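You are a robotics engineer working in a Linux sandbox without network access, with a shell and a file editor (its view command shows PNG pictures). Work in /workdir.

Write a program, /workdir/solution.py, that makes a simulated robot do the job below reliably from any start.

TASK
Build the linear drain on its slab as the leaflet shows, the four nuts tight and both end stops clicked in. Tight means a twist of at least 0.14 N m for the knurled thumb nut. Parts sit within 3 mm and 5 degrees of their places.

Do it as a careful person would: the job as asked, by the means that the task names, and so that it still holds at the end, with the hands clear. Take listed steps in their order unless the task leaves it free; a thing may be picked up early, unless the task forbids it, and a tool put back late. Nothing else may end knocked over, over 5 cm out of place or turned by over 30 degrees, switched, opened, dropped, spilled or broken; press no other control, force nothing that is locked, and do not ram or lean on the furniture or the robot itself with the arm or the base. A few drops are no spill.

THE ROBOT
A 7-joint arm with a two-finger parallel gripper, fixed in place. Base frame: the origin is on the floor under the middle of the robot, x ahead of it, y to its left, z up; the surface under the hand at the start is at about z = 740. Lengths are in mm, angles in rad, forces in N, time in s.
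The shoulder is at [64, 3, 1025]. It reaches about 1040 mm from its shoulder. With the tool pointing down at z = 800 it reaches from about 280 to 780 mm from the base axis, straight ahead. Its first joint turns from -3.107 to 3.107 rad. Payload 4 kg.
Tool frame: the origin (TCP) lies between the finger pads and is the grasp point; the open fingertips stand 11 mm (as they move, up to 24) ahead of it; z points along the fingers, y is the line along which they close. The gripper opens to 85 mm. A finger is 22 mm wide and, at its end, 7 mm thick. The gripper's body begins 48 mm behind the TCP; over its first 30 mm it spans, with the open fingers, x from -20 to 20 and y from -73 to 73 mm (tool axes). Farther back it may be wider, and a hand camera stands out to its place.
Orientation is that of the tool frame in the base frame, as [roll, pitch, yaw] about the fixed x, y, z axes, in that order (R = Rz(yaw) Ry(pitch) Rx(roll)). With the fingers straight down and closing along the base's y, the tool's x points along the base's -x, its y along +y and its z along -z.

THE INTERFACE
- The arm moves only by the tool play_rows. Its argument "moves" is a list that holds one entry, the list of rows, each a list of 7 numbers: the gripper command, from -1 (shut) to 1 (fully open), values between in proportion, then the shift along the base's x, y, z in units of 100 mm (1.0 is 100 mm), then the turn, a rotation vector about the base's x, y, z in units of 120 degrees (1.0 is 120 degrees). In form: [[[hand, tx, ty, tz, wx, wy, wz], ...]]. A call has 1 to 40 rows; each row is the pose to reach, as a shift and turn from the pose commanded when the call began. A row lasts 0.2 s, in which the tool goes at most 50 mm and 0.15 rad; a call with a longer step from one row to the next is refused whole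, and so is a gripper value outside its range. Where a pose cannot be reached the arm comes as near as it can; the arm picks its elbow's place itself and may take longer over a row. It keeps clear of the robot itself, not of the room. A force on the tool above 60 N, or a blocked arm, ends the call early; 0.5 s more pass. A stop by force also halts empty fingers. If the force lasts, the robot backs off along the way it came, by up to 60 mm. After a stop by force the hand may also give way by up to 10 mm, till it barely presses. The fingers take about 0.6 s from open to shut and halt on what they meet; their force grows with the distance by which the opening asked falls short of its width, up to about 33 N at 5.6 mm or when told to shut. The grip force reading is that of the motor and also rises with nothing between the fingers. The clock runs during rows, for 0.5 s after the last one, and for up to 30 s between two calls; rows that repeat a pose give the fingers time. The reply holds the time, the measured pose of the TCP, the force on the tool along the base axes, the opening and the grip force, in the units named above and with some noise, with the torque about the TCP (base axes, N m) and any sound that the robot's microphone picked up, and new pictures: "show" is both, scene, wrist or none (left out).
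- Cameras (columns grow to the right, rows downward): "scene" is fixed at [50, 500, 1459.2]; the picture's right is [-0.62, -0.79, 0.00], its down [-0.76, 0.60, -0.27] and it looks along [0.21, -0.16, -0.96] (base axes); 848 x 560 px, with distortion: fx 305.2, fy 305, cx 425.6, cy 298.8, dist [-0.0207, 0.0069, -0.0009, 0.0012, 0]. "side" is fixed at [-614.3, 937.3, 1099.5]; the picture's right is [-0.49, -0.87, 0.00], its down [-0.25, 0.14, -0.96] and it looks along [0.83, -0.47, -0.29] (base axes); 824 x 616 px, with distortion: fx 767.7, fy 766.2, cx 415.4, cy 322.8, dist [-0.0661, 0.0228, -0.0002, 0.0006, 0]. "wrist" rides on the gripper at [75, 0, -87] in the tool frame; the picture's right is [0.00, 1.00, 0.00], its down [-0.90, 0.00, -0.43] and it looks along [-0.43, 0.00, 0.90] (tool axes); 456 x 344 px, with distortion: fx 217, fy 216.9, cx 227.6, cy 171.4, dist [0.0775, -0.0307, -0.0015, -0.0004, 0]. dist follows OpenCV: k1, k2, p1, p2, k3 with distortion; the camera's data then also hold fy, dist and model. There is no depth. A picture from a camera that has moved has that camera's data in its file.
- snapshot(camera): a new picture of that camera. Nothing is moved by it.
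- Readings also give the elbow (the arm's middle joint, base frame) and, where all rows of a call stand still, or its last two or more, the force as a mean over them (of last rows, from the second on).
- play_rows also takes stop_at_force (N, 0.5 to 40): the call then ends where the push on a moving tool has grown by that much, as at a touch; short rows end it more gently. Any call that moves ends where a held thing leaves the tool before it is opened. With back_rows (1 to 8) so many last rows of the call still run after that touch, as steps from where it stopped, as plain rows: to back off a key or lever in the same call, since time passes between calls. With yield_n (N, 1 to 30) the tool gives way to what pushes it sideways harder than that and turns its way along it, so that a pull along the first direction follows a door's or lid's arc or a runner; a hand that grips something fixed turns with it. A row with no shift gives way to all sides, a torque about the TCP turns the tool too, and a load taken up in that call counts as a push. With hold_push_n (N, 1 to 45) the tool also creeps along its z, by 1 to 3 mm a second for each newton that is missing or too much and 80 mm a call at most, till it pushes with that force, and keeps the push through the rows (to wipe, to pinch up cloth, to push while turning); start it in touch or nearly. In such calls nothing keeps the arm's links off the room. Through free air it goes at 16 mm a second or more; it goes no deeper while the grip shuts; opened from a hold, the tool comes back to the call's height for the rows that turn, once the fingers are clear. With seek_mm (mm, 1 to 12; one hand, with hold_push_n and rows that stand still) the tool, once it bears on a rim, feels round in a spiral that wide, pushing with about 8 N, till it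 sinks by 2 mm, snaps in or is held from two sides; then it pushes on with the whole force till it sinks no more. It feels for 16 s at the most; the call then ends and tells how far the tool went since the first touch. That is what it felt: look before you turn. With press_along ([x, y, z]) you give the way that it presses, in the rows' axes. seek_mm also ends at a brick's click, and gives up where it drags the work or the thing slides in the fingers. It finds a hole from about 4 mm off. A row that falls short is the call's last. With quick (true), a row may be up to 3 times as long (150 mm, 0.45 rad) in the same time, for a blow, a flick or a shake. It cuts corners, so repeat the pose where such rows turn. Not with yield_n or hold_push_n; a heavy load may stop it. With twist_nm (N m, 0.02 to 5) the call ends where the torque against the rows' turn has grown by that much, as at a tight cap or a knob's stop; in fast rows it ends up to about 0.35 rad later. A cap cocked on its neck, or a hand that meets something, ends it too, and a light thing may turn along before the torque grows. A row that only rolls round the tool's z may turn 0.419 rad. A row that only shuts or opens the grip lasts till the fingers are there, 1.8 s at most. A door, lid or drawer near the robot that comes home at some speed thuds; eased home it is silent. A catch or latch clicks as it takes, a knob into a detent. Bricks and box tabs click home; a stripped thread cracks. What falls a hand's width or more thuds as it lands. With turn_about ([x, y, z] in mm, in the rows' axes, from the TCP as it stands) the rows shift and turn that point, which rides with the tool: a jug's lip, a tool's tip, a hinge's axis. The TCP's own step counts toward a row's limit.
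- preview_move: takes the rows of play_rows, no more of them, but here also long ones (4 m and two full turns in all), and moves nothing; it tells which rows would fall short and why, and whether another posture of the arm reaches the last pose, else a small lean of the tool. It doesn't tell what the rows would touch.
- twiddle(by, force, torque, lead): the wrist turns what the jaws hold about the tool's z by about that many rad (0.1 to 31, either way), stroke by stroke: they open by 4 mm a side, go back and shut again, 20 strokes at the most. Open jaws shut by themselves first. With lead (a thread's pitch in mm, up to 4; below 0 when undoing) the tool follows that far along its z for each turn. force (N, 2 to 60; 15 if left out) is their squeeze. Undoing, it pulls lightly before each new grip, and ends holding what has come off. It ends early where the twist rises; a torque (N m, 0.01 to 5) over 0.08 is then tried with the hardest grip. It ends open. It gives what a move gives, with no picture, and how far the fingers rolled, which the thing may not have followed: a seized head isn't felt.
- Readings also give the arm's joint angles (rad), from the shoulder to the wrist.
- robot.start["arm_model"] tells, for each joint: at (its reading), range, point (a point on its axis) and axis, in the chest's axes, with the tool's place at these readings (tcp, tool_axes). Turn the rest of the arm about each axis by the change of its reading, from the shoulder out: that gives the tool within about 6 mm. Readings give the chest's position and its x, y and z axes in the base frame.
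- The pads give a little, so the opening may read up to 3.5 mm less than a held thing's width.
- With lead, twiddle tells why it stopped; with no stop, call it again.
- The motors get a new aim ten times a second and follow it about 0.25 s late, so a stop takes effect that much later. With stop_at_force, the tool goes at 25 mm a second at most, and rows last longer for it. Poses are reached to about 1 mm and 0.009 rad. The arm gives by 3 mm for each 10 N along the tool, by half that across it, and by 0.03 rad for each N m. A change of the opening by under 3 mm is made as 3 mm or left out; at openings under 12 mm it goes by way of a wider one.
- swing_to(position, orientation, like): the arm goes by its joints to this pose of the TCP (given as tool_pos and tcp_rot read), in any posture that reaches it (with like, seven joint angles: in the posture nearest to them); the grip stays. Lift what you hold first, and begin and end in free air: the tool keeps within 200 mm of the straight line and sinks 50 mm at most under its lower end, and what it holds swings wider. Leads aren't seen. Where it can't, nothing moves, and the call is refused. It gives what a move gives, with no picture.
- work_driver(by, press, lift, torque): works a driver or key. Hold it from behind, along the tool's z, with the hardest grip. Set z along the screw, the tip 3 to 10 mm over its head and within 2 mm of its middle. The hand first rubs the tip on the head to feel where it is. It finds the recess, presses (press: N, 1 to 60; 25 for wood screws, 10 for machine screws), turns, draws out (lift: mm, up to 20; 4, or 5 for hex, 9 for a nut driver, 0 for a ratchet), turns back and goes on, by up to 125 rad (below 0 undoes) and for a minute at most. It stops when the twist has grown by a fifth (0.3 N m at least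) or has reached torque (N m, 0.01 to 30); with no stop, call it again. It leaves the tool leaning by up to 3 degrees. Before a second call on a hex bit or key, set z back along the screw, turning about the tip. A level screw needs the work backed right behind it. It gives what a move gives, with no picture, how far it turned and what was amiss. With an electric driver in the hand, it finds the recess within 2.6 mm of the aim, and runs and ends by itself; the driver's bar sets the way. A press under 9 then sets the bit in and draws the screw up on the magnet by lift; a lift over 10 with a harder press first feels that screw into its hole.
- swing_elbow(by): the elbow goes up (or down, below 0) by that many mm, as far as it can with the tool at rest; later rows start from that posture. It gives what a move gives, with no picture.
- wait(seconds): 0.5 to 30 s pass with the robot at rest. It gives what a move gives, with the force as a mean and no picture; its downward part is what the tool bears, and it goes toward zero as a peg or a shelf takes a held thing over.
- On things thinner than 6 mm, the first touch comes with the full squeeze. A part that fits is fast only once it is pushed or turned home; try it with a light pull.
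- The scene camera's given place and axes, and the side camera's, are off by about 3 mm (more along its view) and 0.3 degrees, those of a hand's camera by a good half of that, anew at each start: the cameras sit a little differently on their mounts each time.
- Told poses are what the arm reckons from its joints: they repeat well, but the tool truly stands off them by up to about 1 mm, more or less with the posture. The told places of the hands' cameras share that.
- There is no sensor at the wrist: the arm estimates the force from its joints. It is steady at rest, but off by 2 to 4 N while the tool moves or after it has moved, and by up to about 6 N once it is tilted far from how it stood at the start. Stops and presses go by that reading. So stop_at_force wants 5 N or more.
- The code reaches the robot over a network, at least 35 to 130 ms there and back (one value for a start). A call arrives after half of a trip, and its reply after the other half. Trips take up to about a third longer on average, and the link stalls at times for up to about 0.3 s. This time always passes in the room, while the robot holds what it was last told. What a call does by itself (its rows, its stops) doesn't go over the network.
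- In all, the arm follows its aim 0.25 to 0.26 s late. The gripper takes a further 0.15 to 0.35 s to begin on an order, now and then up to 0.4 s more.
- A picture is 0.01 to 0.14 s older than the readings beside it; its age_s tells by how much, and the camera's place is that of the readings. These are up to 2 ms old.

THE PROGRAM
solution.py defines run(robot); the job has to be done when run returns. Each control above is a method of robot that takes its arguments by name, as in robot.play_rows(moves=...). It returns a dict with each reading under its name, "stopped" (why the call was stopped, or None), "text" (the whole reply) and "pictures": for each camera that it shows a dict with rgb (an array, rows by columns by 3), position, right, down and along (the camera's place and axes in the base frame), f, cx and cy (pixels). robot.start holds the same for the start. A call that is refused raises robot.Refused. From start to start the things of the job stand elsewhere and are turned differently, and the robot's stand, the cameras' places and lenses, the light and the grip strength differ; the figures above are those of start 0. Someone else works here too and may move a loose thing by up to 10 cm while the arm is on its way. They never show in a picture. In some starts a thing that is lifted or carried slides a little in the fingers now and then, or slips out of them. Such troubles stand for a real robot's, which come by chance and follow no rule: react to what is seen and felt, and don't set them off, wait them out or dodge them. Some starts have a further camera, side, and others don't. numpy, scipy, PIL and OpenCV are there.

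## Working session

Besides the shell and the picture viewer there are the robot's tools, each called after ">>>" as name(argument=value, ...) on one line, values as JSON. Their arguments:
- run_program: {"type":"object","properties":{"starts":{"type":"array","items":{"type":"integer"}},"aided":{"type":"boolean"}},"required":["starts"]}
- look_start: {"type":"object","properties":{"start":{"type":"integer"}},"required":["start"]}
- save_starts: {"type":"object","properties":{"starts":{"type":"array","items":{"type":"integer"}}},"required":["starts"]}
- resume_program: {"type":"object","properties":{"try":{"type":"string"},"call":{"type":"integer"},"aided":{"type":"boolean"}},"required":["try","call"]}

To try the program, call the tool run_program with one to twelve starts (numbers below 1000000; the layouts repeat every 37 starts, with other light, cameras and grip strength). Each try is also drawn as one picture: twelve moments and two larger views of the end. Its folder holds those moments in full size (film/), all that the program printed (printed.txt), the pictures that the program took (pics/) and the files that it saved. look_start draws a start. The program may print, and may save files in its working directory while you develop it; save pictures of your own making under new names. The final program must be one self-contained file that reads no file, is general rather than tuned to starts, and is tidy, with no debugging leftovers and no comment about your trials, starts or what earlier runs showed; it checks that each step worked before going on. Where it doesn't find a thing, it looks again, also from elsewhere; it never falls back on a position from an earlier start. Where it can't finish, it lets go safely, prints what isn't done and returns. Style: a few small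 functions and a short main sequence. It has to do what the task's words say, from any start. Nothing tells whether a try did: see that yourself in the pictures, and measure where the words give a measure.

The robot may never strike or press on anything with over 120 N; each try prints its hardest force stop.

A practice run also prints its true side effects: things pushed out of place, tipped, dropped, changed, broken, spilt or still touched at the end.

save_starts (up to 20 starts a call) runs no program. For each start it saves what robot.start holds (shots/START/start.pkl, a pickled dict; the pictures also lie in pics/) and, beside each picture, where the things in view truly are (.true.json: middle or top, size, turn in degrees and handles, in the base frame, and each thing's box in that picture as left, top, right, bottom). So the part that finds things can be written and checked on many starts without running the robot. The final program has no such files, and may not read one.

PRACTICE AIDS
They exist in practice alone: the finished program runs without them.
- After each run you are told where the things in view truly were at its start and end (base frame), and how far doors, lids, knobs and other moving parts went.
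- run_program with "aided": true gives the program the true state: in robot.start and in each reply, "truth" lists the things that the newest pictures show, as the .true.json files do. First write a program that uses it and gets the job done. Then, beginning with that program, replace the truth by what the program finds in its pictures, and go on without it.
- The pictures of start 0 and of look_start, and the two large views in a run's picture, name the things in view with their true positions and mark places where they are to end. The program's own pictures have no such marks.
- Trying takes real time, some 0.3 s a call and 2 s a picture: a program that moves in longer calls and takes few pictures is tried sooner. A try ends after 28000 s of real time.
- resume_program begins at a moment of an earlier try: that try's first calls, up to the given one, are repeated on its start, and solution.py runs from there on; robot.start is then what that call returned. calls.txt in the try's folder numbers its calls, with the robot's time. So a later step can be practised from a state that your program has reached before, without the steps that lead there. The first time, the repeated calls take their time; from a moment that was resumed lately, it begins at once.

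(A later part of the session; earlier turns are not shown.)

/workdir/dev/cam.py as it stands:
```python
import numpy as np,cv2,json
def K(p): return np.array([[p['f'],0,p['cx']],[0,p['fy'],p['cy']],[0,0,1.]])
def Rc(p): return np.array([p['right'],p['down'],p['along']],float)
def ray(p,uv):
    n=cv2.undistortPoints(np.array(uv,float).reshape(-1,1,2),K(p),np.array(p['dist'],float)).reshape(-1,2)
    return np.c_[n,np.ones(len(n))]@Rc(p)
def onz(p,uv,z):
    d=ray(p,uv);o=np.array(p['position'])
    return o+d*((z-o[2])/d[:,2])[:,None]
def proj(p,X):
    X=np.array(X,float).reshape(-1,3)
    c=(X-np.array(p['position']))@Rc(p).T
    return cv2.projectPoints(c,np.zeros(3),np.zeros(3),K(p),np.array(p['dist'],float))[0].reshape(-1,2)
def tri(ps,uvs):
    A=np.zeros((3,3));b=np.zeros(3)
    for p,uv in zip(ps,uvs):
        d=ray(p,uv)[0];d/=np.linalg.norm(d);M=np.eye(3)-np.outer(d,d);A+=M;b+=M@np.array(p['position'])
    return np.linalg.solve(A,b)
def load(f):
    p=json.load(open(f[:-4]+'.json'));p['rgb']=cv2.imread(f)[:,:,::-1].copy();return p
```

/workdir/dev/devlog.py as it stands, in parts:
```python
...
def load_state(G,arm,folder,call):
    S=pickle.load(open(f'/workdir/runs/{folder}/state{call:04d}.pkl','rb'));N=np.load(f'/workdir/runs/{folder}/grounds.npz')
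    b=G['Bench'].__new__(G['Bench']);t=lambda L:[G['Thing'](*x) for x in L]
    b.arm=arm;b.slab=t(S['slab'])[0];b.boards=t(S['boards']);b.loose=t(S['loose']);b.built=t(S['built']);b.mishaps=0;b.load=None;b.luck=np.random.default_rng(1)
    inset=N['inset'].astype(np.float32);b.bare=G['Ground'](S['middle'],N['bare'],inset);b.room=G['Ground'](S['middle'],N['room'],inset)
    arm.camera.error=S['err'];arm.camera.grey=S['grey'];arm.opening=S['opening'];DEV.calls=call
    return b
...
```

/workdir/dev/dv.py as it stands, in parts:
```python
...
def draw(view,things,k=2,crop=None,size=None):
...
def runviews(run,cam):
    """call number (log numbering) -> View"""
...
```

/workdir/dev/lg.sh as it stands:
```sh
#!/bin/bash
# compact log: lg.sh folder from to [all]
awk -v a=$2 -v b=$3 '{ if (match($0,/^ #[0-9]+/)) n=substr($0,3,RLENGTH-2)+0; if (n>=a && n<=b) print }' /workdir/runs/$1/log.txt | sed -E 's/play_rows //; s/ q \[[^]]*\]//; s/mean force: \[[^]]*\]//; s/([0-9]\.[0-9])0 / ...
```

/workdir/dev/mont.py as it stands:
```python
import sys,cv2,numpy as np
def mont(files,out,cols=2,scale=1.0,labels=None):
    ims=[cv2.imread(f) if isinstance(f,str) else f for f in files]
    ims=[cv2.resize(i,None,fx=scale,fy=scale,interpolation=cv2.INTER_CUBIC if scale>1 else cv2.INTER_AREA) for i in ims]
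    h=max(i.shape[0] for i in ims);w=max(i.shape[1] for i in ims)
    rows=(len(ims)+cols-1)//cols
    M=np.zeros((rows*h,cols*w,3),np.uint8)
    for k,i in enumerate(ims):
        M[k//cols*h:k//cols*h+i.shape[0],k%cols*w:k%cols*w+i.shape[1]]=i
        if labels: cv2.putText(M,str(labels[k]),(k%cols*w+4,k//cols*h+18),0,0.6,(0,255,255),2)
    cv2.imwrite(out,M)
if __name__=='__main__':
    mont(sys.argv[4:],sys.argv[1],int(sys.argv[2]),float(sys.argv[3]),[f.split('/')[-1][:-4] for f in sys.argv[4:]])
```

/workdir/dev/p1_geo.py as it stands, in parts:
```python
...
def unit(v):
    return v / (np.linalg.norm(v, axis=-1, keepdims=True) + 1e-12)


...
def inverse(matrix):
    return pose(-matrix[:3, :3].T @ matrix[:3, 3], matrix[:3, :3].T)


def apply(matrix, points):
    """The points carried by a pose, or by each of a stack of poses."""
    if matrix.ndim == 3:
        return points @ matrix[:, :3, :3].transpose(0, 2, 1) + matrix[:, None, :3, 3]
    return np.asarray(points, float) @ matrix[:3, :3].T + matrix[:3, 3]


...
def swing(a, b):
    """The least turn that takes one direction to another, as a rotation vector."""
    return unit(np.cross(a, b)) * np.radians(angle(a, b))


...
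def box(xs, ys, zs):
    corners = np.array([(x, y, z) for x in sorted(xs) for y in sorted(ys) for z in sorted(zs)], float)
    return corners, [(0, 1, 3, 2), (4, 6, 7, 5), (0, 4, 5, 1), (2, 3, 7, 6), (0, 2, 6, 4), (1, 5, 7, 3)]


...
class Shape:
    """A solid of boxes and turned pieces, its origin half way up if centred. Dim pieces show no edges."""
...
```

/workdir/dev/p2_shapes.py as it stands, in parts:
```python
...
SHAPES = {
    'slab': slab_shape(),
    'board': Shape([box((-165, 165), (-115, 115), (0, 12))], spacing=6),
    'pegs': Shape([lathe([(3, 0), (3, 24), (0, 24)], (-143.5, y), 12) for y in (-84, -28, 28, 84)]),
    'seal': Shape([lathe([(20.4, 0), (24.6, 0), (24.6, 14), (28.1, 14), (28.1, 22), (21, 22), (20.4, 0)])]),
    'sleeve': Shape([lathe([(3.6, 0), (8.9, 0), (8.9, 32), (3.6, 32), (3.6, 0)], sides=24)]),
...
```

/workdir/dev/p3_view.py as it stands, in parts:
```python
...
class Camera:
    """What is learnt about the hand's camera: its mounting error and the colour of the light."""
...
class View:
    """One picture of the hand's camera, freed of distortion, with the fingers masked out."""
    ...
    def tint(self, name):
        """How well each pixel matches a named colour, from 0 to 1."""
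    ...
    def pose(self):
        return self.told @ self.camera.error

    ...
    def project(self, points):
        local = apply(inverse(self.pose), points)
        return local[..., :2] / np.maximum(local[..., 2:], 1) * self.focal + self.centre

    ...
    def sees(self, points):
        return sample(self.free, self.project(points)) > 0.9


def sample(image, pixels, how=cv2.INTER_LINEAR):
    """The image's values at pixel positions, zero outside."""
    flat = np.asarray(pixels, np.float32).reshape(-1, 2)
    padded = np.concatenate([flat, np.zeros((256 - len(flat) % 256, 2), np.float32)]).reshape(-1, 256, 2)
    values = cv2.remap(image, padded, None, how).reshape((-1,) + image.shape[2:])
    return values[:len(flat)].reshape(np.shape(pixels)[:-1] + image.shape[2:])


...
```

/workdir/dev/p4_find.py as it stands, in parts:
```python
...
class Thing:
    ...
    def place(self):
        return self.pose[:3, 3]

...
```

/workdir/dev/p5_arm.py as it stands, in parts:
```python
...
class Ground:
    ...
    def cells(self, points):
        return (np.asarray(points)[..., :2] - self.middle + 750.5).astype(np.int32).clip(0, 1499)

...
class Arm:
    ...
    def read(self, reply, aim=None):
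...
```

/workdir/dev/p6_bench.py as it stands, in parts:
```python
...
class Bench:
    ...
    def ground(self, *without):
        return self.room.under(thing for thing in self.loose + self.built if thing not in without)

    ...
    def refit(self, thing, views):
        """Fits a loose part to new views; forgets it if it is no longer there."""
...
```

```bash
cd /workdir/dev; ev(){ awk -v a=$2 -v b=$3 '{ if (match($0,/^ #[0-9]+/)) n=substr($0,3,RLENGTH-2)+0; else if (n>=a && n<=b) print n, $0 }' /workdir/runs/$1/log.txt | cut -c1-${W:-210}; }; declare -f ev > ev.sh; echo 'ev "$@"' >> ev.sh; chmod +x ev.sh; echo 50; ev 018_start50 351 420 | head -28; echo 58; ev 018_start58 255 290 | head -16
```

```text
50
351 heard 
351 STATE 351 built 9 loose 11 cpu 70
353 refit <nut [378.1 306.8 762.8] z[0.09 1. 0.] x-5.0 s0.82> [0.03 0.42 -0. 0. -0. 0.88]
353 turning <nut [378.1 306.8 762.8] z[0.09 1. 0.] x-5.0 s0.82> 7.12 22.80 37 tool [1. -0.09 -0. -0. 0. -1.] <nut [416.5 309.8 763.5] z[0. 0.95 0.31] x73.4 s1.00> [0. 0.31 -0.95]
355 refit <nut [378.1 306.4 762.8] z[0.1 1. -0.] x-5.5 s0.69> [0.06 -0.44 -0.01 -0. 0. -0.48]
355 refit <nut [378.2 306.6 762.9] z[0.1 1. 0.] x-5.6 s0.79> [0.04 0.26 0.06 0. -0. -0.18]
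361 held nut [-0.68 0.08 0.22 -0.29] 0.65 [-1.76 0.05 1.73 -0.06] 0.65
366 refit <trap [486.7 287.3 765.] z[-0. 0. 1.] x38.7 s0.97> [0.87 0.39 -0.06 -0. -0. 3.07]
366 refit <nut [417. 313.5 762.8] z[-0.02 0.97 0.24] x73.5 s0.51> [0.49 3.64 -0.74 -4.01 0.82 1.27]
366 found nut [308.48 225.96 755.48] 0.41 <nut [300.8 234.1 755.6] z[0.34 0.43 0.84] x57.5 s0.48>
366 found nut [416.98 320.46 767.48] 0.34 <nut [417.2 313.9 762.8] z[-0. 1. 0.] x-179.8 s0.78>
366 MISHAP the nut is not where it was
368 refit <trap [486.6 287.4 764.9] z[0. -0. 1.] x36.9 s0.98> [-0.08 0.06 -0.04 0. 0. -1.8]
368 refit <nut [417.1 313.9 762.8] z[-0. 1. -0.] x-179.9 s0.82> [-0.1 0.02 0. -0. -0. -0.07]
368 turning <nut [417.1 313.9 762.8] z[-0. 1. -0.] x-179.9 s0.82> 3.74 22.80 33 tool [1. 0. -0. 0. -0.5 -0.87] <nut [71.6 774.6 765.5] z[-0. 0. 1.] x33.4 s1.00> [0.75 0.43 -0.5]
370 refit <nut [417.7 312.9 762.8] z[-0.02 1. 0.] x-178.8 s0.73> [0.55 -0.97 -0.02 0. 0. 1.06]
370 refit <nut [417.4 313.7 763.] z[0. 1. -0.] x179.9 s0.78> [-0.23 0.81 0.16 -0. -0. -1.32]
376 held nut [0.43 0.12 0.68 0.22] 0.80 [-0.33 0.13 1.88 0.59] 0.82
381 refit <nut [71.2 773.7 765.5] z[0. -0. 1.] x33.4 s0.89> [-0.39 -0.84 -0.01 0. 0. -0.]
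381 turning <nut [71.2 773.7 765.5] z[0. -0. 1.] x33.4 s0.89> 1.72 22.80 37 tool [0.98 -0.17 -0. 0.04 0.25 -0.97] <nut [40.7 743.3 765.5] z[-0. -0. 1.] x43.4 s1.00> [0. 0.26 -0.97]
383 refit <nut [71.2 773.7 765.5] z[-0. 0. 1.] x32.1 s0.82> [-0.06 -0.05 -0.01 -0. -0. -1.29]
383 refit <nut [71.2 773.7 765.5] z[0. -0. 1.] x30.4 s0.92> [0.04 -0.01 0. 0. 0. -1.68]
389 held nut [-0.34 0.08 0.01 -0.04] 0.63 [-0.34 0.08 0.01 -0.04] 0.63
394 refit <nut [41.1 743.5 765.5] z[0. 0. 1.] x43.4 s0.90> [0.39 0.21 -0.02 -0. 0. 0.]
394 turning <nut [41.1 743.5 765.5] z[0. 0. 1.] x43.4 s0.90> 1.18 22.80 37 tool [0.87 0.5 -0. -0.13 0.22 -0.97] <nut [40.7 743.3 765.5] z[-0. -0. 1.] x13.4 s1.00> [-0. 0.26 -0.97]
396 refit <nut [41.4 743.8 765.5] z[-0. -0. 1.] x42.1 s0.81> [0.3 0.28 0.01 0. -0. -1.31]
396 refit <nut [41.3 743.6 765.5] z[0. 0. 1.] x41.9 s0.89> [-0.13 -0.15 -0.01 -0. 0. -0.24]
402 held nut [0.24 0.09 0.11 0.15] 0.64 [0.24 0.09 0.11 0.15] 0.64
58
255 heard 
255 STATE 255 built 9 loose 11 cpu 58
257 refit <nut [426. 295.5 754.7] z[0. -0. -1.] x178.0 s0.76> [0.53 0.16 0.01 -0. -0. 0.]
257 turning <nut [426. 295.5 754.7] z[0. -0. -1.] x178.0 s0.76> 14.53 22.80 28 tool [-0.87 -0.5 -0. -0.29 0.51 -0.81] <nut [142.9 735.4 764.] z[-0.87 0.5 -0.] x60.0 s1.00> [-0.7 0.4 -0.59]
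259 refit <nut [425.2 297.4 754.7] z[-0. 0. -1.] x178.0 s0.73> [-0.79 1.87 0.04 0. 0. 0.05]
259 refit <nut [426.1 295.7 755.7] z[0. -0. -1.] x179.0 s0.79> [0.88 -1.75 0.95 -0. -0. 0.95]
266 held nut [-0.06 0.04 0.75 -0.69] 0.78 [-0.04 0.04 0.23 -3.93] 0.74
271 refit <nut [142.3 735.1 764.] z[-0.87 0.49 0.] x60.4 s0.90> [-0.56 -0.36 -0.01 0. 0. 0.39]
271 turning <nut [142.3 735.1 764.] z[-0.87 0.49 0.] x60.4 s0.90> 8.85 22.80 37 tool [0.49 0.87 -0. -0.23 0.13 -0.97] <nut [142.9 735.4 764.7] z[0.48 0.82 0.31] x-19.1 s1.00> [0.27 0.47 -0.84]
273 refit <nut [142.7 735.2 764.] z[-0.87 0.49 -0.] x60.6 s0.87> [0.37 0.12 0. -0. -0. 0.18]
273 refit <nut [142.5 735.2 764.1] z[-0.87 0.49 0.] x60.5 s0.92> [-0.15 0.01 0.06 0. 0. -0.04]
279 held nut [0.12 0.07 0.3 -0.08] 0.78 [0.38 0.04 -0.19 -1.33] 0.75
284 refit <nut [143.3 734.2 763.7] z[0.51 0.81 0.29] x-20.9 s0.23> [0.44 -1.21 -0.98 0.26 2.81 -1.38]
284 found nut [150.3 744.71 768.65] 0.36 <nut [146.7 740.3 764.] z[0.51 0.86 -0.] x-120.9 s0.83>
284 MISHAP the nut is not where it was
286 refit <nut [146.8 740.3 764.] z[0.51 0.86 0.] x59.6 s0.79> [0.01 0.02 0. 0. -0. 0.5]
```

```bash
cd /workdir/dev; export W=170; echo 51; ./ev.sh 018_start51 0 31 | grep "found nut"; echo 59;./ev.sh 018_start59 0 31 | grep "found nut"; ./ev.sh 018_start59 255 275 | head -8; echo 60; ./ev.sh 018_start60 0 31 | grep "found nut"; ./ev.sh 018_start60 252 275 | head -8; echo 61;  W=250 ./ev.sh 018_start61 345 375 | head -9; ./lg.sh 018_start61 366 369
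```

```text
51
31 found nut [486.8 210.8 768.51] 0.40 <nut [488.2 211.2 766.5] z[-0. 0. 1.] x-60.9 s0.84>
31 found nut [567.3 130.3 768.51] 0.39 <nut [567.6 132.2 766.5] z[0. -0. 1.] x93.4 s0.86>
31 found nut [525.3 172.3 768.51] 0.38 <nut [527.9 171.8 766.5] z[-0. 0. 1.] x151.0 s0.85>
31 found nut [364.3 165.3 756.51] 0.37 <nut [354.2 173.7 756.1] z[0.46 0.03 0.89] x2.8 s0.39>
31 found nut [343.3 189.8 756.51] 0.35 <nut [340.8 184.8 752.2] z[0.74 -0.6 0.32] x-39.3 s0.37>
31 found nut [353.8 179.3 756.51] 0.35 <nut [356.1 171.7 756.] z[0.14 0.37 0.92] x62.8 s0.38>
31 found nut [378.3 154.8 756.51] 0.34 <nut [380.5 149.6 755.9] z[0.45 0.02 0.89] x-3.0 s0.37>
31 found nut [707.3 81.3 756.51] 0.30 <nut [704.4 75. 751.9] z[0.96 0.29 0.] x107.1 s0.60>
31 found nut [560.3 368.3 756.51] 0.29 <nut [565.5 370.8 764.6] z[0.48 -0.8 -0.35] x117.3 s0.29>
31 found nut [549.8 357.8 756.51] 0.27 <nut [562. 354.3 752.6] z[-0.68 0.68 0.27] x149.0 s0.32>
31 found nut [388.8 144.3 756.51] 0.25 <nut [380.7 149.4 756.3] z[0.46 -0.12 0.88] x-28.1 s0.38>
31 found nut [332.8 200.3 756.51] 0.25 <nut [336.6 191.6 752.3] z[0.66 -0.66 0.36] x-42.4 s0.35>
59
31 found nut [452.73 247.29 768.78] 0.40 <nut [454.9 247.9 766.8] z[-0. -0. 1.] x-5.4 s0.88>
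31 found nut [494.73 205.29 768.78] 0.39 <nut [494.4 208. 766.8] z[0. 0. 1.] x-33.5 s0.86>
31 found nut [302.23 233.29 756.78] 0.37 <nut [296.5 234.9 756.5] z[0.04 -0.45 0.89] x-93.1 s0.42>
31 found nut [319.73 215.79 756.78] 0.33 <nut [317.2 213.7 756.2] z[0.16 0.36 0.92] x60.0 s0.42>
31 found nut [533.23 166.79 768.78] 0.31 <nut [533.7 168.2 766.8] z[-0. -0. 1.] x-33.0 s0.85>
31 found nut [592.73 124.79 768.78] 0.27 <nut [598.1 123.8 764.1] z[-0.84 -0.54 -0.] x122.6 s0.66>
31 found nut [526.23 394.29 756.78] 0.23 <nut [530.9 392.4 752.9] z[-0.68 0.68 0.27] x148.2 s0.34>
31 found nut [330.23 205.29 756.78] 0.23 <nut [320. 199.8 752.4] z[0.92 0.11 0.37] x1.4 s0.42>
31 found nut [316.23 229.79 756.78] 0.22 <nut [314.3 220.2 756.2] z[0.4 -0.11 0.91] x-27.5 s0.41>
31 found nut [477.23 341.79 756.78] 0.21 <nut [476.9 338.4 752.9] z[-0.68 0.69 0.27] x128.6 s0.41>
31 found nut [393.23 142.29 756.78] 0.20 <nut [386.4 142.6 752.2] z[0.72 -0.7 -0.] x135.8 s0.32>
31 found nut [368.73 166.79 756.78] 0.20 <nut [371.2 157.1 752.7] z[0.82 -0.39 0.42] x-23.4 s0.35>
256 refit <nut [598.8 123.8 764.2] z[-0.83 -0.56 0.] x124.2 s0.55> [0.27 0.64 -0. -0. 0. 1.]
256 found nut [462.3 85.29 756.78] 0.24 <nut [452. 80.2 752.8] z[0.82 -0.42 0.39] x-23.7 s0.40>
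256 found nut [591.8 123.79 768.78] 0.18 <nut [598.8 123.8 764.2] z[-0.83 -0.56 0.] x-55.7 s0.55>
256 found nut [472.8 74.79 756.78] 0.09 <nut [460.6 76.2 757.2] z[0.3 0.43 0.85] x56.9 s0.31>
256 found nut [458.8 99.29 756.78] 0.07 <nut [446.7 87.1 753.5] z[0.74 -0.61 0.27] x-48.5 s0.45>
256 found nut [486.8 60.79 756.78] 0.06 <nut [475.7 66.9 752.7] z[0.02 -0.94 0.34] x-87.3 s0.34>
256 MISHAP the nut is not where it was
258 inspected nut [1.35 -1.1 -0.24 0.] 0.26
60
31 found nut [497.48 200.81 768.19] 0.39 <nut [497.8 202.3 766.2] z[0. 0. 1.] x-4.5 s0.92>
31 found nut [455.48 242.81 768.19] 0.37 <nut [458.1 241.9 766.1] z[-0. 0. 1.] x-60.8 s0.91>
31 found nut [290.98 242.81 756.19] 0.37 <nut [287.4 244.8 754.9] z[0.35 -0.12 0.93] x-27.5 s0.41>
31 found nut [416.98 281.31 768.19] 0.36 <nut [418.4 281.4 766.2] z[-0. -0. 1.] x-2.6 s0.85>
31 found nut [535.98 67.81 756.19] 0.36 <nut [539.8 63.3 751.6] z[-0.96 0.27 -0.] x-15.8 s0.69>
31 found nut [322.48 211.31 756.19] 0.34 <nut [313.4 213.7 755.4] z[-0.25 -0.43 0.87] x-116.9 s0.40>
31 found nut [301.48 232.31 756.19] 0.34 <nut [305. 223.5 755.7] z[0.18 0.35 0.92] x63.3 s0.45>
31 found nut [311.98 221.81 756.19] 0.32 <nut [301.7 230.7 755.7] z[0.43 -0.18 0.89] x-27.2 s0.45>
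31 found nut [472.98 417.81 756.19] 0.29 <nut [480.1 426.9 768.5] z[0.68 -0.68 -0.28] x114.6 s0.32>
31 found nut [458.98 407.31 756.19] 0.28 <nut [464.7 403.9 750.3] z[-0.68 0.69 0.26] x128.5 s0.26>
31 found nut [490.48 438.81 756.19] 0.28 <nut [482.8 433. 760.7] z[0.68 -0.68 -0.29] x138.9 s0.35>
31 found nut [458.98 340.81 768.19] 0.28 <nut [455.5 329.1 766.9] z[0.18 -0.39 0.9] x-56.0 s0.31>
253 refit <nut [539.2 61.8 751.6] z[-0.96 0.28 -0.] x-16.4 s0.62> [-0.21 -0.95 0. -0. -0. -0.31]
253 turning <nut [539.2 61.8 751.6] z[-0.96 0.28 -0.] x-16.4 s0.62> 6.91 22.80 37 tool [-0.28 -0.96 0. -0. -0. -1.] <nut [513. 180.8 764.3] z[-0.82 -0.48 0.31] x-150.1 s1
255 refit <nut [539.6 62. 751.6] z[-0.96 0.27 0.] x164.1 s0.69> [0.39 0.17 -0. 0. 0. 0.42]
255 refit <nut [539.4 61.9 751.5] z[-0.96 0.27 -0.] x-15.6 s0.69> [-0.16 -0.03 -0.04 -0. -0. 0.31]
261 held nut [0.06 0.07 0.05 0.37] 0.50 [0.06 0.07 0.05 0.37] 0.50
266 refit <trap [523.5 268. 765.6] z[0. -0. 1.] x33.4 s0.92> [-0.23 -0.12 -0.02 0. 0. 0.5]
266 refit <nut [514.7 181.5 764.] z[-0.82 -0.48 0.31] x-150.7 s0.21> [1.73 0.73 -0.28 0.27 0.04 0.19]
266 found nut [504.21 174.48 768.19] 0.35 <nut [509. 177.6 763.6] z[-0.86 -0.5 -0.] x30.3 s0.77>
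61
346 refit <nut [564.1 67. 755.5] z[0.95 -0.02 -0.3] x168.3 s0.66> [0.67 0.15 -0.28 0.46 0.63 1.48]
346 turning <nut [564.1 67. 755.5] z[0.95 -0.02 -0.3] x168.3 s0.66> 9.78 22.80 33 tool [-0.12 -0.94 -0.33 0.04 0.32 -0.95] <nut [268.7 737.5 763.9] z[0.82 0.48 0.31] x-14.3 s1.00> [0.52 0.3 -0.8]
348 refit <nut [562.9 67.5 754.5] z[0.93 0.02 -0.37] x169.4 s0.71> [-1.26 0.55 -0.97 1.12 4.04 2.06]
348 refit <nut [564.2 67.1 755.3] z[0.95 -0.01 -0.3] x163.9 s0.73> [1.29 -0.47 0.76 0.33 -3.97 -2.11]
354 held nut [0.12 -0.04 -0.24 0.38] 0.73 [0.12 -0.04 -0.24 0.38] 0.73
359 refit <nut [268.5 736.7 763.7] z[0.83 0.45 0.34] x-12.5 s0.25> [-0.25 -0.82 -0.19 1.25 -1.17 -1.43]
359 found nut [278.97 740.16 767.85] 0.36 <nut [274.6 739.3 763.2] z[0.88 0.48 -0.] x-151.4 s0.80>
359 MISHAP the nut is not where it was
361 refit <nut [274.4 739.3 763.2] z[0.88 0.47 0.] x28.3 s0.80> [-0.14 -0.02 -0. 0. -0. -0.35]
 #366 t1308.0 [269.9 736.7 780.5] F [-2.1 1.5 0.] w 21.1 g 35.0  
 #367 t1309.6 [270. 737.3 804.6] F [-2.1 1.1 -1.7] w 21.1 g 35.2 
 #368 t1312.7 [199.3 764.3 792.3] F [0.2 1.1 1.4] w 21.1 g 34.6 
MISHAP the arm did not get there with the nut
 #369 t1314.6 [199.5 764.4 792.3] F [1.2 -1.3 7.] w 21.1 g 34.7  
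MISHAP the arm did not get there with the nut
```

```bash
cd /workdir/dev; cat >> dv.py <<'EOF'
class FakeArm: pass
def bench(run,call):
    import p9_job
    a=FakeArm();a.camera=Camera();b=p9_job.load_state(vars(p9_job),a,run,call);p9_job.DEV.out='print';return b,runviews(run,b.arm.camera)
def crop(view,point,r=45,size=375,things=()):
    return draw(view,[(Shape([box((0,.01),(0,.01),(0,.01))]),pose(point))]+[(t.shape,t.pose) for t in things],crop=r,size=size)[:size,:size]
def sheet(ims,cols=4,out='m1.png'):
    h=max(i.shape[0] for i in ims);w=max(i.shape[1] for i in ims)
    ims=[cv2.copyMakeBorder(i,0,h-i.shape[0],0,w-i.shape[1],0) for i in ims];ims+=[ims[0]*0]*(-len(ims)%cols)
    cv2.imwrite(out,np.vstack([np.hstack(ims[k:k+cols]) for k in range(0,len(ims),cols)]))
EOF
cat > t17.py <<'EOF'
from dv import *
from p9_job import *
ims=[]
for run,p,z in (('018_start51',(704.4,75,751.9),(0.96,0.29,0)),('018_start59',(598.8,123.8,764.2),(-0.83,-0.56,0)),('018_start60',(539.2,61.8,751.6),(-.96,.28,0))):
    b,V=bench(run,31);z=unit(np.array(z));t=Thing('nut',pose(p,Rotation.from_rotvec(swing(Z,z)).as_matrix()))
    cs=[c for c in V if c<=258 and (c<32 or c>229) and V[c].sees(t.place[None])[0]];cs.sort(key=lambda c:np.linalg.norm(V[c].eye-t.place));print(cs[:2])
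    for c in cs[:2]:
        v=V[c];im=crop(v,t.place,35,300,[t]);ims.append(im)
        w=View.__new__(View);w.__dict__.update(v.__dict__);w.rgb=255*np.dstack([v.tint('brass'),v.tint('black'),v.tint('black')*0]);ims.append(crop(w,t.place,35,300))
sheet(ims)
EOF
python3 t17.py
```

```text
[239, 29]
[256, 27]
[255, 253]
```

View /workdir/dev/m1.png

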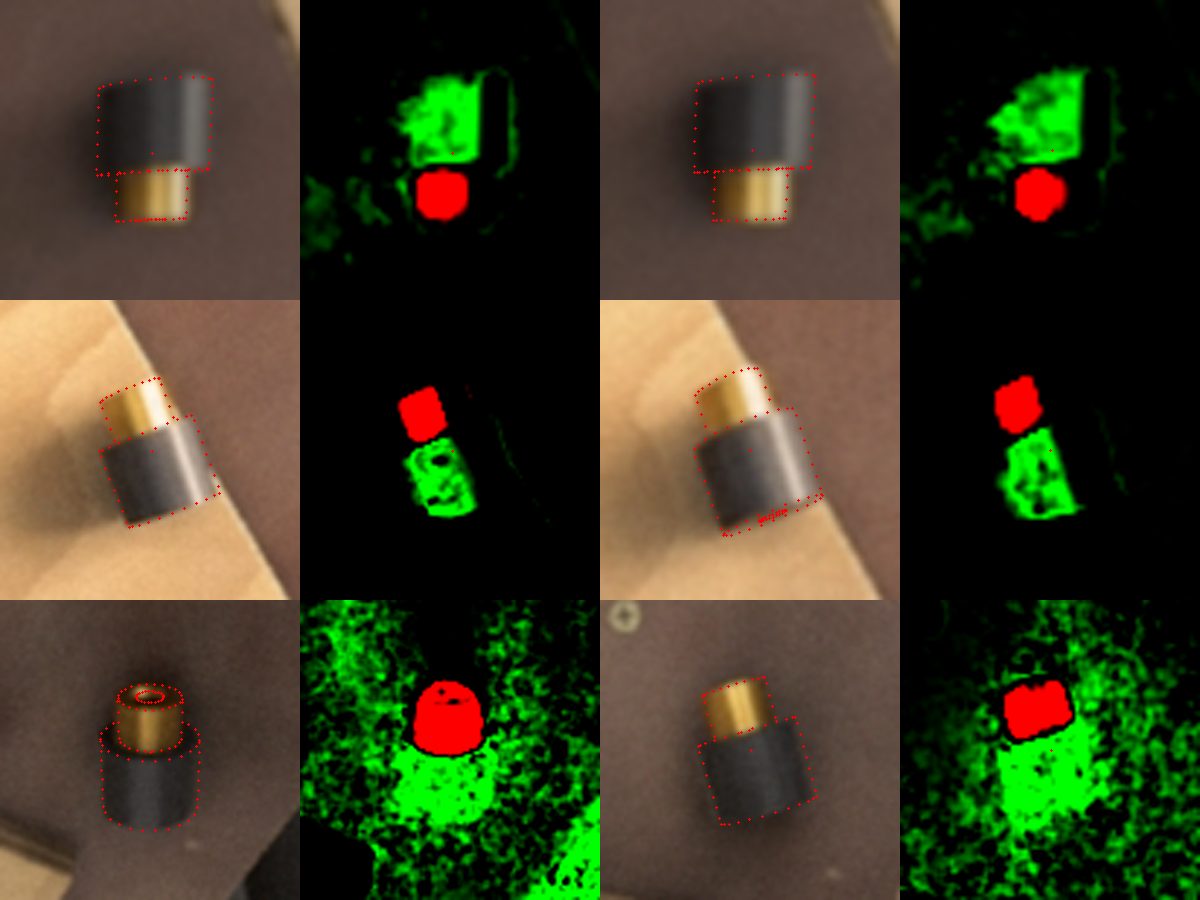

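```bash
cd /workdir/dev; export W=235; grep "^ #36[5689]" /workdir/runs/018_start61/log.txt | cut -c1-200; ./ev.sh 018_start61 361 361 | tail -1; echo 54; ./ev.sh 018_start54 81 135 | grep "turning\|MISH" | head -5;  echo 57; ./ev.sh 018_start57 338 420 | grep "turning\|MISH\|building\|held" | head -16; echo 56;  ./ev.sh 018_start56 0 600 | grep -B3 -m1 "get round"; echo 52; ./ev.sh 018_start52 408 440 | grep -v "^[0-9]* \(host\|found\)" | tail -14 | cut -c1-150
```

```text
 #365 play_rows {'stop_at_force': 8} t1306.4 [270.1 736.6 779.5] F [-2.3 1.1 -0.1] w 37.20 g 0.00 q [1.6 1.2 0.5 0.9 -0. 0.8 -1.] 
 #366 play_rows t1308.0 [269.9 736.7 780.5] F [-2.1 1.5 0.] w 21.10 g 35.00 q [1.6 1.2 0.5 0.9 -0. 0.8 -1.] mean force: [-2.21, 1.35, -0.15] 
 #368 play_rows t1312.7 [199.3 764.3 792.3] F [0.2 1.1 1.4] w 21.10 g 34.60 q [1.9 1.3 0.6 1. 0.4 0.7 -1.5] 
 #369 play_rows t1314.6 [199.5 764.4 792.3] F [1.2 -1.3 7.] w 21.10 g 34.70 q [1.9 1.2 0.6 1. 0.4 0.7 -1.5] mean force: [1.27, -1.15, 7.01] 
361 turning <nut [274.4 739.3 763.2] z[0.88 0.47 0.] x28.3 s0.80> 8.95 22.80 37 tool [0.47 -0.88 -0. 0.44 0.24 -0.87] <nut [206.7 769. 763.9] z[0.82 0.48 0.31] x29.9 s1.00> [0.64 0.37 -0.67]
54
82 turning <sleeve [554.6 124.2 755.3] z[0. -0. 1.] x138.2 s0.91> 3.02 17.80 25 tool [0.34 -0.94 -0. -0. 0. -1.] <sleeve [484.3 341. 767.3] z[0. 0. 1.] x148.2 s1.00> [0. 0. -1.]
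95 turning <sleeve [484.5 341.2 767.3] z[-0. -0. 1.] x148.2 s0.91> 0.57 17.80 32 tool [0.64 -0.77 -0. -0. 0. -1.] <sleeve [484.3 341. 767.3] z[-0. -0. 1.] x138.2 s1.00> [-0. -0. -1.]
108 turning <sleeve [484.8 340.4 767.3] z[0. 0. 1.] x138.2 s0.92> 0.57 17.80 32 tool [0.64 -0.77 -0. -0. 0. -1.] <sleeve [484.3 341. 767.3] z[-0. 0. 1.] x128.2 s1.00> [0. 0. -1.]
121 turning <sleeve [484.9 340.8 767.3] z[0. -0. 1.] x128.2 s0.92> 0.57 17.80 32 tool [0.64 -0.77 -0. -0. 0. -1.] <sleeve [484.3 341. 767.3] z[-0. 0. 1.] x118.2 s1.00> [0. 0. -1.]
132 MISHAP the sleeve does not stay upright
57
339 turning <bridge [758. 241. 748.1] z[0.84 -0.54 0.] x147.4 s0.94> 9.55 51.00 65 tool [-0.54 -0.84 -0. 0.22 -0.14 -0.97] <bridge [660.4 257.9 760.1] z[0.87 0.5 0.] x-166.3 s1.00> [0.22 0.13 -0.97]
347 held bridge [-1.48 0.04 0.52 -0.37] 0.68 [0.28 0.06 -2.21 -2.38] 0.60
352 turning <bridge [661.2 256.5 760.1] z[0.87 0.5 -0.] x13.5 s0.87> 8.36 51.00 65 tool [0.5 -0.87 -0. -0. 0. -1.] <bridge [660.4 257.9 760.1] z[0.87 0.5 0.] x146.4 s1.00> [0. 0. -1.]
360 held bridge [-0.99 0.02 0.98 -0.07] 0.73 [-0.99 0.02 0.98 -0.07] 0.73
365 turning <bridge [661.9 257.5 760.1] z[0.87 0.5 -0.] x-33.8 s0.88> 8.36 51.00 65 tool [0.5 -0.87 -0. -0. 0. -1.] <bridge [660.4 257.9 760.1] z[0.87 0.5 -0.] x110.8 s1.00> [0. 0. -1.]
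373 held bridge [-0.91 0.01 0.95 -1.27] 0.67 [-0.91 0.01 0.95 -1.27] 0.67
378 turning <bridge [662.4 257. 760.1] z[0.87 0.49 0.] x-70.1 s0.86> 8.35 51.00 65 tool [0.49 -0.87 -0. -0. 0. -1.] <bridge [660.4 257.9 760.1] z[0.87 0.5 0.] x-163.8 s1.00> [-0. -0. -1.]
386 held bridge [-1.18 0.01 0.79 -0.51] 0.68 [-1.18 0.01 0.79 -0.51] 0.68
389 MISHAP the bridge does not stay upright
391 turning <bridge [661.5 257.3 760.1] z[0.87 0.5 -0.] x16.1 s0.88> 8.41 51.00 65 tool [0.5 -0.87 -0. -0. 0. -1.] <bridge [660.4 257.9 760.1] z[0.87 0.5 0.] x-177.4 s1.00> [0. 0. -1.]
399 held bridge [-1.32 0.04 1.53 -0.62] 0.71 [-1.32 0.04 1.53 -0.62] 0.71
404 turning <bridge [662. 257.4 760.1] z[0.87 0.5 -0.] x2.4 s0.88> 8.51 27.50 42 tool [0.87 0.5 -0. -0. -0. -1.] <bridge [660.4 257.9 760.1] z[0.5 -0.87 0.] x177.9 s1.00> [-0. -0. -1.]
409 MISHAP the bridge is not in the fingers
413 MISHAP the bridge is not where it was
415 turning <bridge [658.2 254.3 760.1] z[0.87 0.5 0.] x29.7 s0.90> 8.63 27.50 42 tool [-0.87 -0.5 -0. 0. 0. -1.] <bridge [660.4 257.9 760.1] z[-0.5 0.87 -0.] x-134.0 s1.00> [0. 0. -1.]
420 MISHAP the bridge is not in the fingers
56
231 turning <nut [444.4 41.3 763.4] z[0.95 0.31 0.] x18.0 s0.70> 7.85 22.80 37 tool [0.31 -0.95 -0. -0. 0. -1.] <nut [477.2 75.6 764.1] z[0.48 0.82 0.31] x59.9 s1.00> [0.15 0.27 -0.95]
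233 refit <nut [444.3 41.3 763.4] z[0.95 0.31 -0.] x-162.0 s0.89> [-0.11 -0.03 0. -0. 0. -0.04]
233 refit <nut [444.4 41.3 763.4] z[0.95 0.31 0.] x18.0 s0.85> [0.07 0.03 0.03 0. -0. 0.04]
235 MISHAP the fingers did not get round the nut
52
419 lowered [0.85 0.36 8.56]
420 sought [-1.85 4.06 1.66]
424 inspected strip [0.24 0.85 -0.09 -0.3] 0.88
424 heard 
424 STATE 424 built 19 loose 1 cpu 81
426 refit <strip [695.1 203.8 757.4] z[0.18 -0.18 0.97] x117.6 s1.11> [-1.09 0.91 0.45 -0.81 0.61 0.17]
426 MISHAP there is no way to grip the strip
428 refit <strip [695.2 203.9 757.6] z[0.18 -0.17 0.97] x117.6 s1.13> [0.05 0.09 0.19 -0.29 0.39 0.11]
428 MISHAP there is no way to grip the strip
430 refit <strip [695.2 203.8 757.7] z[0.18 -0.17 0.97] x117.6 s1.11> [0.01 -0. 0.1 -0.09 -0.06 0.]
430 turning <strip [695.2 203.8 757.7] z[0.18 -0.17 0.97] x117.6 s1.11> 5.74 79.00 84 tool [0.45 -0.86 -0.24 0.12 0.32 -0.94] <strip [621.4 220.1 758.
432 refit <strip [694.3 203.4 756.4] z[0.26 -0.17 0.95] x116.8 s1.03> [-0.87 -0.49 -1.36 -0.14 4.6 0.34]
432 refit <strip [695.1 203.8 758.2] z[0.19 -0.17 0.97] x117.4 s1.05> [0.79 0.39 1.81 0.34 -4.25 -0.4]
438 held strip [-1.47 -0.05 0.05 0.62] 0.72 [-1.58 -0.05 0.23 0.54] 0.72
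```

```bash
cd /workdir/dev; ls /workdir/runs/018_start61/film | tr '\n' ' '; cat > t18.py <<'EOF'
from dv import *
from p9_job import *
b,V=bench('018_start61',344);print(b.slab,b.boards)
ims=[draw(V[c],[(t.shape,t.pose) for t in b.boards]+[(SHAPES['pegs'],t.pose) for t in b.boards],k=1.3) for c in (361,17)]
b,V=bench('018_start56',575)
cs=[c for c in V if c>490];print(cs)
ims+=[draw(V[c],[(t.shape,t.pose) for t in b.built[-4:]],k=1.3) for c in (cs[-1],cs[-2])]
sheet(ims,2)
import glob
far=[]
for k in range(37):
    T=json.load(open(glob.glob(f'/workdir/shots/{k}/pics/*scene*.true.json')[0]));T=T['things'] if isinstance(T,dict) else T
    if k==0: print([t.get('name') for t in T],{a:b for a,b in T[0].items()})
EOF
python3 t18.py
```

```text
00_0s.png 01_33s.png 02_109s.png 03_137s.png 04_197s.png 05_246s.png 06_340s.png 07_422s.png 08_643s.png 09_880s.png 10_1213s.png 11_1326s.png <slab [360.3 487.9 759.8] z[0. 0. 1.] x-45.4 s1.10> [<board [571.5 249.8 745.8] z[0. 0. 1.] x43.7 s0.91>, <board [126.2 707.  745.8] z[0. 0. 1.] x44.6 s0.83>]
[495, 502, 504, 506, 512, 517, 522, 527, 532, 534, 540, 545, 550, 555, 560, 562, 568, 575]
['outlet seal', 'height sleeve', 'height sleeve', 'height sleeve', 'height sleeve', 'drain channel', 'support bridge', 'support bridge', 'odour trap', 'hair sieve', 'tile carrier', 'stone strip', 'stone strip', 'stone strip', 'knurled thumb nut', 'knurled thumb nut'] {'name': 'outlet seal', 'centre': [312.0, 330.0, 763.0], 'size': [55.0, 55.0, 22.0], 'yaw': 62.0, 'tilt': 0, 'foot_top_z': [752.0, 774.0], 'box': [401, 240, 425, 263]}
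```

View /workdir/dev/m1.png

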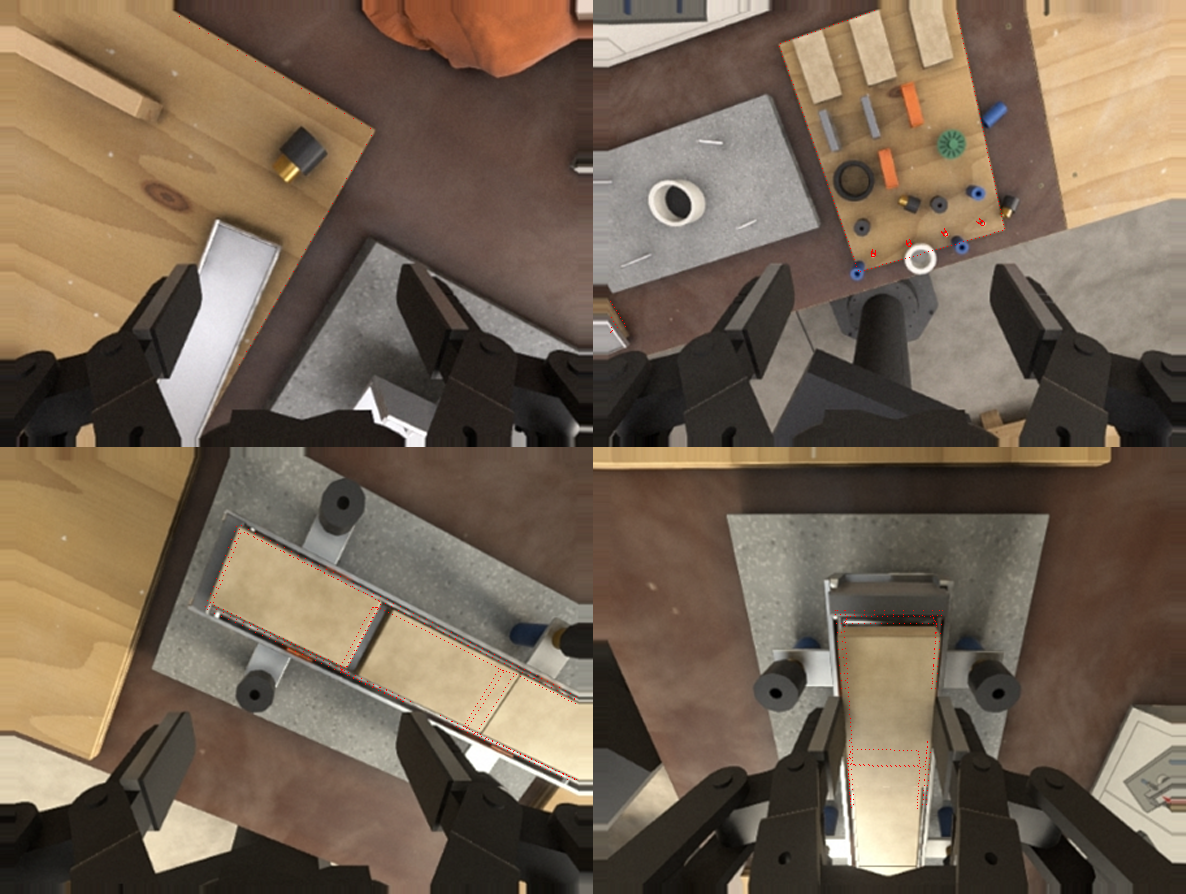

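```bash
cd /workdir/dev; W=120 ./ev.sh 018_start56 488 535 | grep -v "refit\|heard" | head -24; cat > t19.py <<'EOF'
from dv import *
from p9_job import *
def ortho(views,T,xs,ys,z,k=1.6):
    gx,gy=np.meshgrid(np.arange(*xs,1/k),np.arange(ys[1],ys[0],-1/k));P=apply(T,np.dstack([gx,gy,gx*0+z]))
    w=[sample(v.free,v.project(P))/np.linalg.norm(P-v.eye,axis=2)**8 for v in views];best=np.argmax(w,0)
    return np.take_along_axis(np.array([sample(v.rgb,v.project(P)) for v in views]),best[None,...,None],0)[0].clip(0,255).astype(np.uint8)[...,::-1].copy()
ims=[]
for run,call in (('018_start56',575),('018_start52',454),('018_start53',462)):
    b,V=bench(run,call)
    L=open(f'/workdir/runs/{run}/log.txt').read();c=int(re.findall(r' #(\d+)[^\n]*\n(?:refit[^\n]*\n)+building <carrier',L)[0])
    bd=b.boards[np.argmin([apply(inverse(b.slab.pose),x.place)[0] for x in b.boards])]
    ims.append(ortho([V[c]],bd.pose,(-170,170),(-120,120),6+24,1.2))
    if run[-2:]=='56': keep=(b,V)
b,V=keep
for c in (512,517,540): ims.append(crop(V[c],V[c].tool[:3,3]+V[c].tool[:3,0]*20-Z*20,75,408))
sheet(ims,3)
EOF
python3 t19.py
```

```text
495 held strip [0.2 0.07 1.24 0.65] 0.89 [0.15 0.09 1.34 0.58] 0.89
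495 host [0.18 0.18 0.07 0.02] 0.52 420.00
497 lowered [0.41 0.1 3.02]
498 sought [-1.29 2.7 1.82]
502 inspected strip [1.64 0.33 -0.15 0.98] 0.92
502 STATE 502 built 19 loose 1 cpu 72
504 building <strip [541.2 322.1 757.9] z[-0. -0. 1.] x45.1 s1.11> 0.13 53 53 45.06 134.76
512 held strip [0.77 0.13 -1.96 1.94] 0.86 [0.77 0.13 -1.96 1.94] 0.86
512 host [1.1 -0.49 0.03 0.07] 0.34 259.65
514 lowered [-0.2 0.16 9.46]
515 sought [-0.2 -0.94 3.56]
517 held strip [-0.63 0.16 -0.03 -1.76] 0.91 [-0.63 0.16 -0.03 -1.76] 0.91
517 host [-0.66 1.18 -0.01 0.08] 0.25 245.96
519 lowered [0.27 0.38 8.31]
520 sought [1.27 -2.72 3.21]
522 held strip [-0.13 0.26 -0.27 2.13] 0.87 [0.67 0.02 -1.62 3.12] 0.84
522 host [0.21 0.31 -0. 0.09] 0.30 264.60
524 lowered [0.16 0.54 6.4]
525 sought [2.66 -5.26 4.1]
525 MISHAP the strip does not go into its seat
527 held strip [-0.7 -0.15 1.53 1.68] 0.76 [-0.62 -0.17 1.38 1.8] 0.76
532 building <strip [103.1 605.2 757.9] z[-0. 0. 1.] x89.8 s1.02> 0.54 53 53 89.79 135.00
```

View /workdir/dev/m1.png

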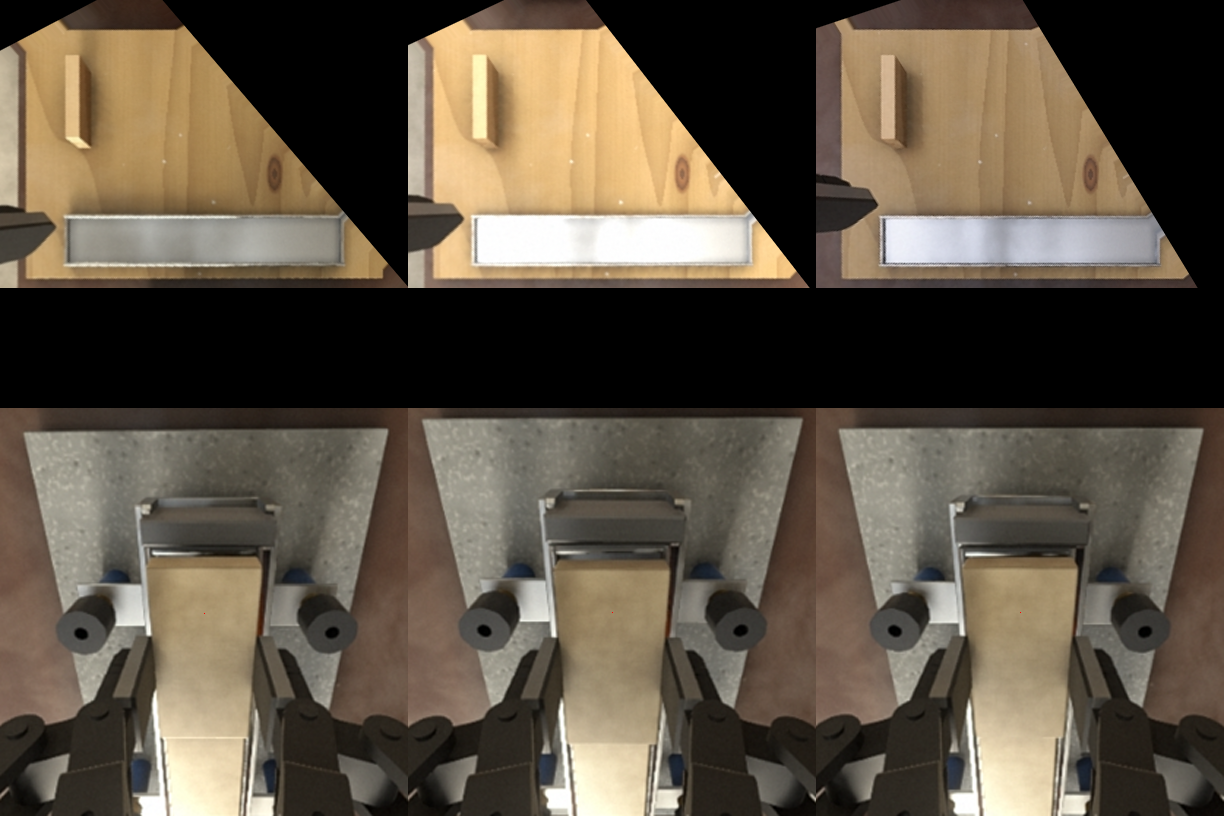

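```bash
cd /workdir/dev; ./lg.sh 018_start56 234 236 | cut -c1-220; cat > t20.py <<'EOF'
from dv import *
from p9_job import *
ims=[]
b,V=bench('018_start56',229) if os.path.exists('/workdir/runs/018_start56/state0229.pkl') else (None,None)
print([f[-8:-4] for f in sorted(glob.glob('/workdir/runs/018_start56/state*'))])
pb=[x for x in b.boards if apply(inverse(b.slab.pose),x.place)[0]>0][0]
ims+=[crop(V[c],np.array([444,41,763.]),60,450,[Thing('pegs',pb.pose)]) for c in (231,233)]
b,V=bench('018_start55',111);t=[t for t in b.loose if t.kind=='sleeve'][0];print(t,b.room(t.place[None]),b.room(t.place[None],b.room.inset))
ims.append(draw(V[113],[(t.shape,t.pose)],k=1))
g=b.ground();c=g.cells(t.place);h=g.heights[c[1]-170:c[1]+170,c[0]-225:c[0]+225][::-1]
ims.append(cv2.applyColorMap(((h-735)*3).clip(0,255).astype(np.uint8),cv2.COLORMAP_TURBO))
sheet(ims,2)
EOF
python3 t20.py
```

```text
 #234 t1059.0 [449.3 43.1 802.9] F [0.3 -0.1 -1.] w 36.8 g 0.1  
 #235 {'stop_at_force': 8} t1061.0 [448.6 42.5 786.9] F [0.2 -0.2 0.2] w 36.8 g 0.4 stopped in row 7: the force on the tool changed by as much as was asked STOP
MISHAP the fingers did not get round the nut
 #236 t1062.1 [448.7 42.6 786.9] F [0.9 0. -0.8] w 40.8 g 0.0  
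['0031', '0051', '0067', '0083', '0099', '0128', '0145', '0173', '0201', '0229', '0323', '0340', '0358', '0375', '0391', '0407', '0423', '0439', '0461', '0502', '0575']
<sleeve [802.  197.4 748.8] z[-0.91  0.4   0.  ] x156.1 s0.95> [739.9] [6.]
```

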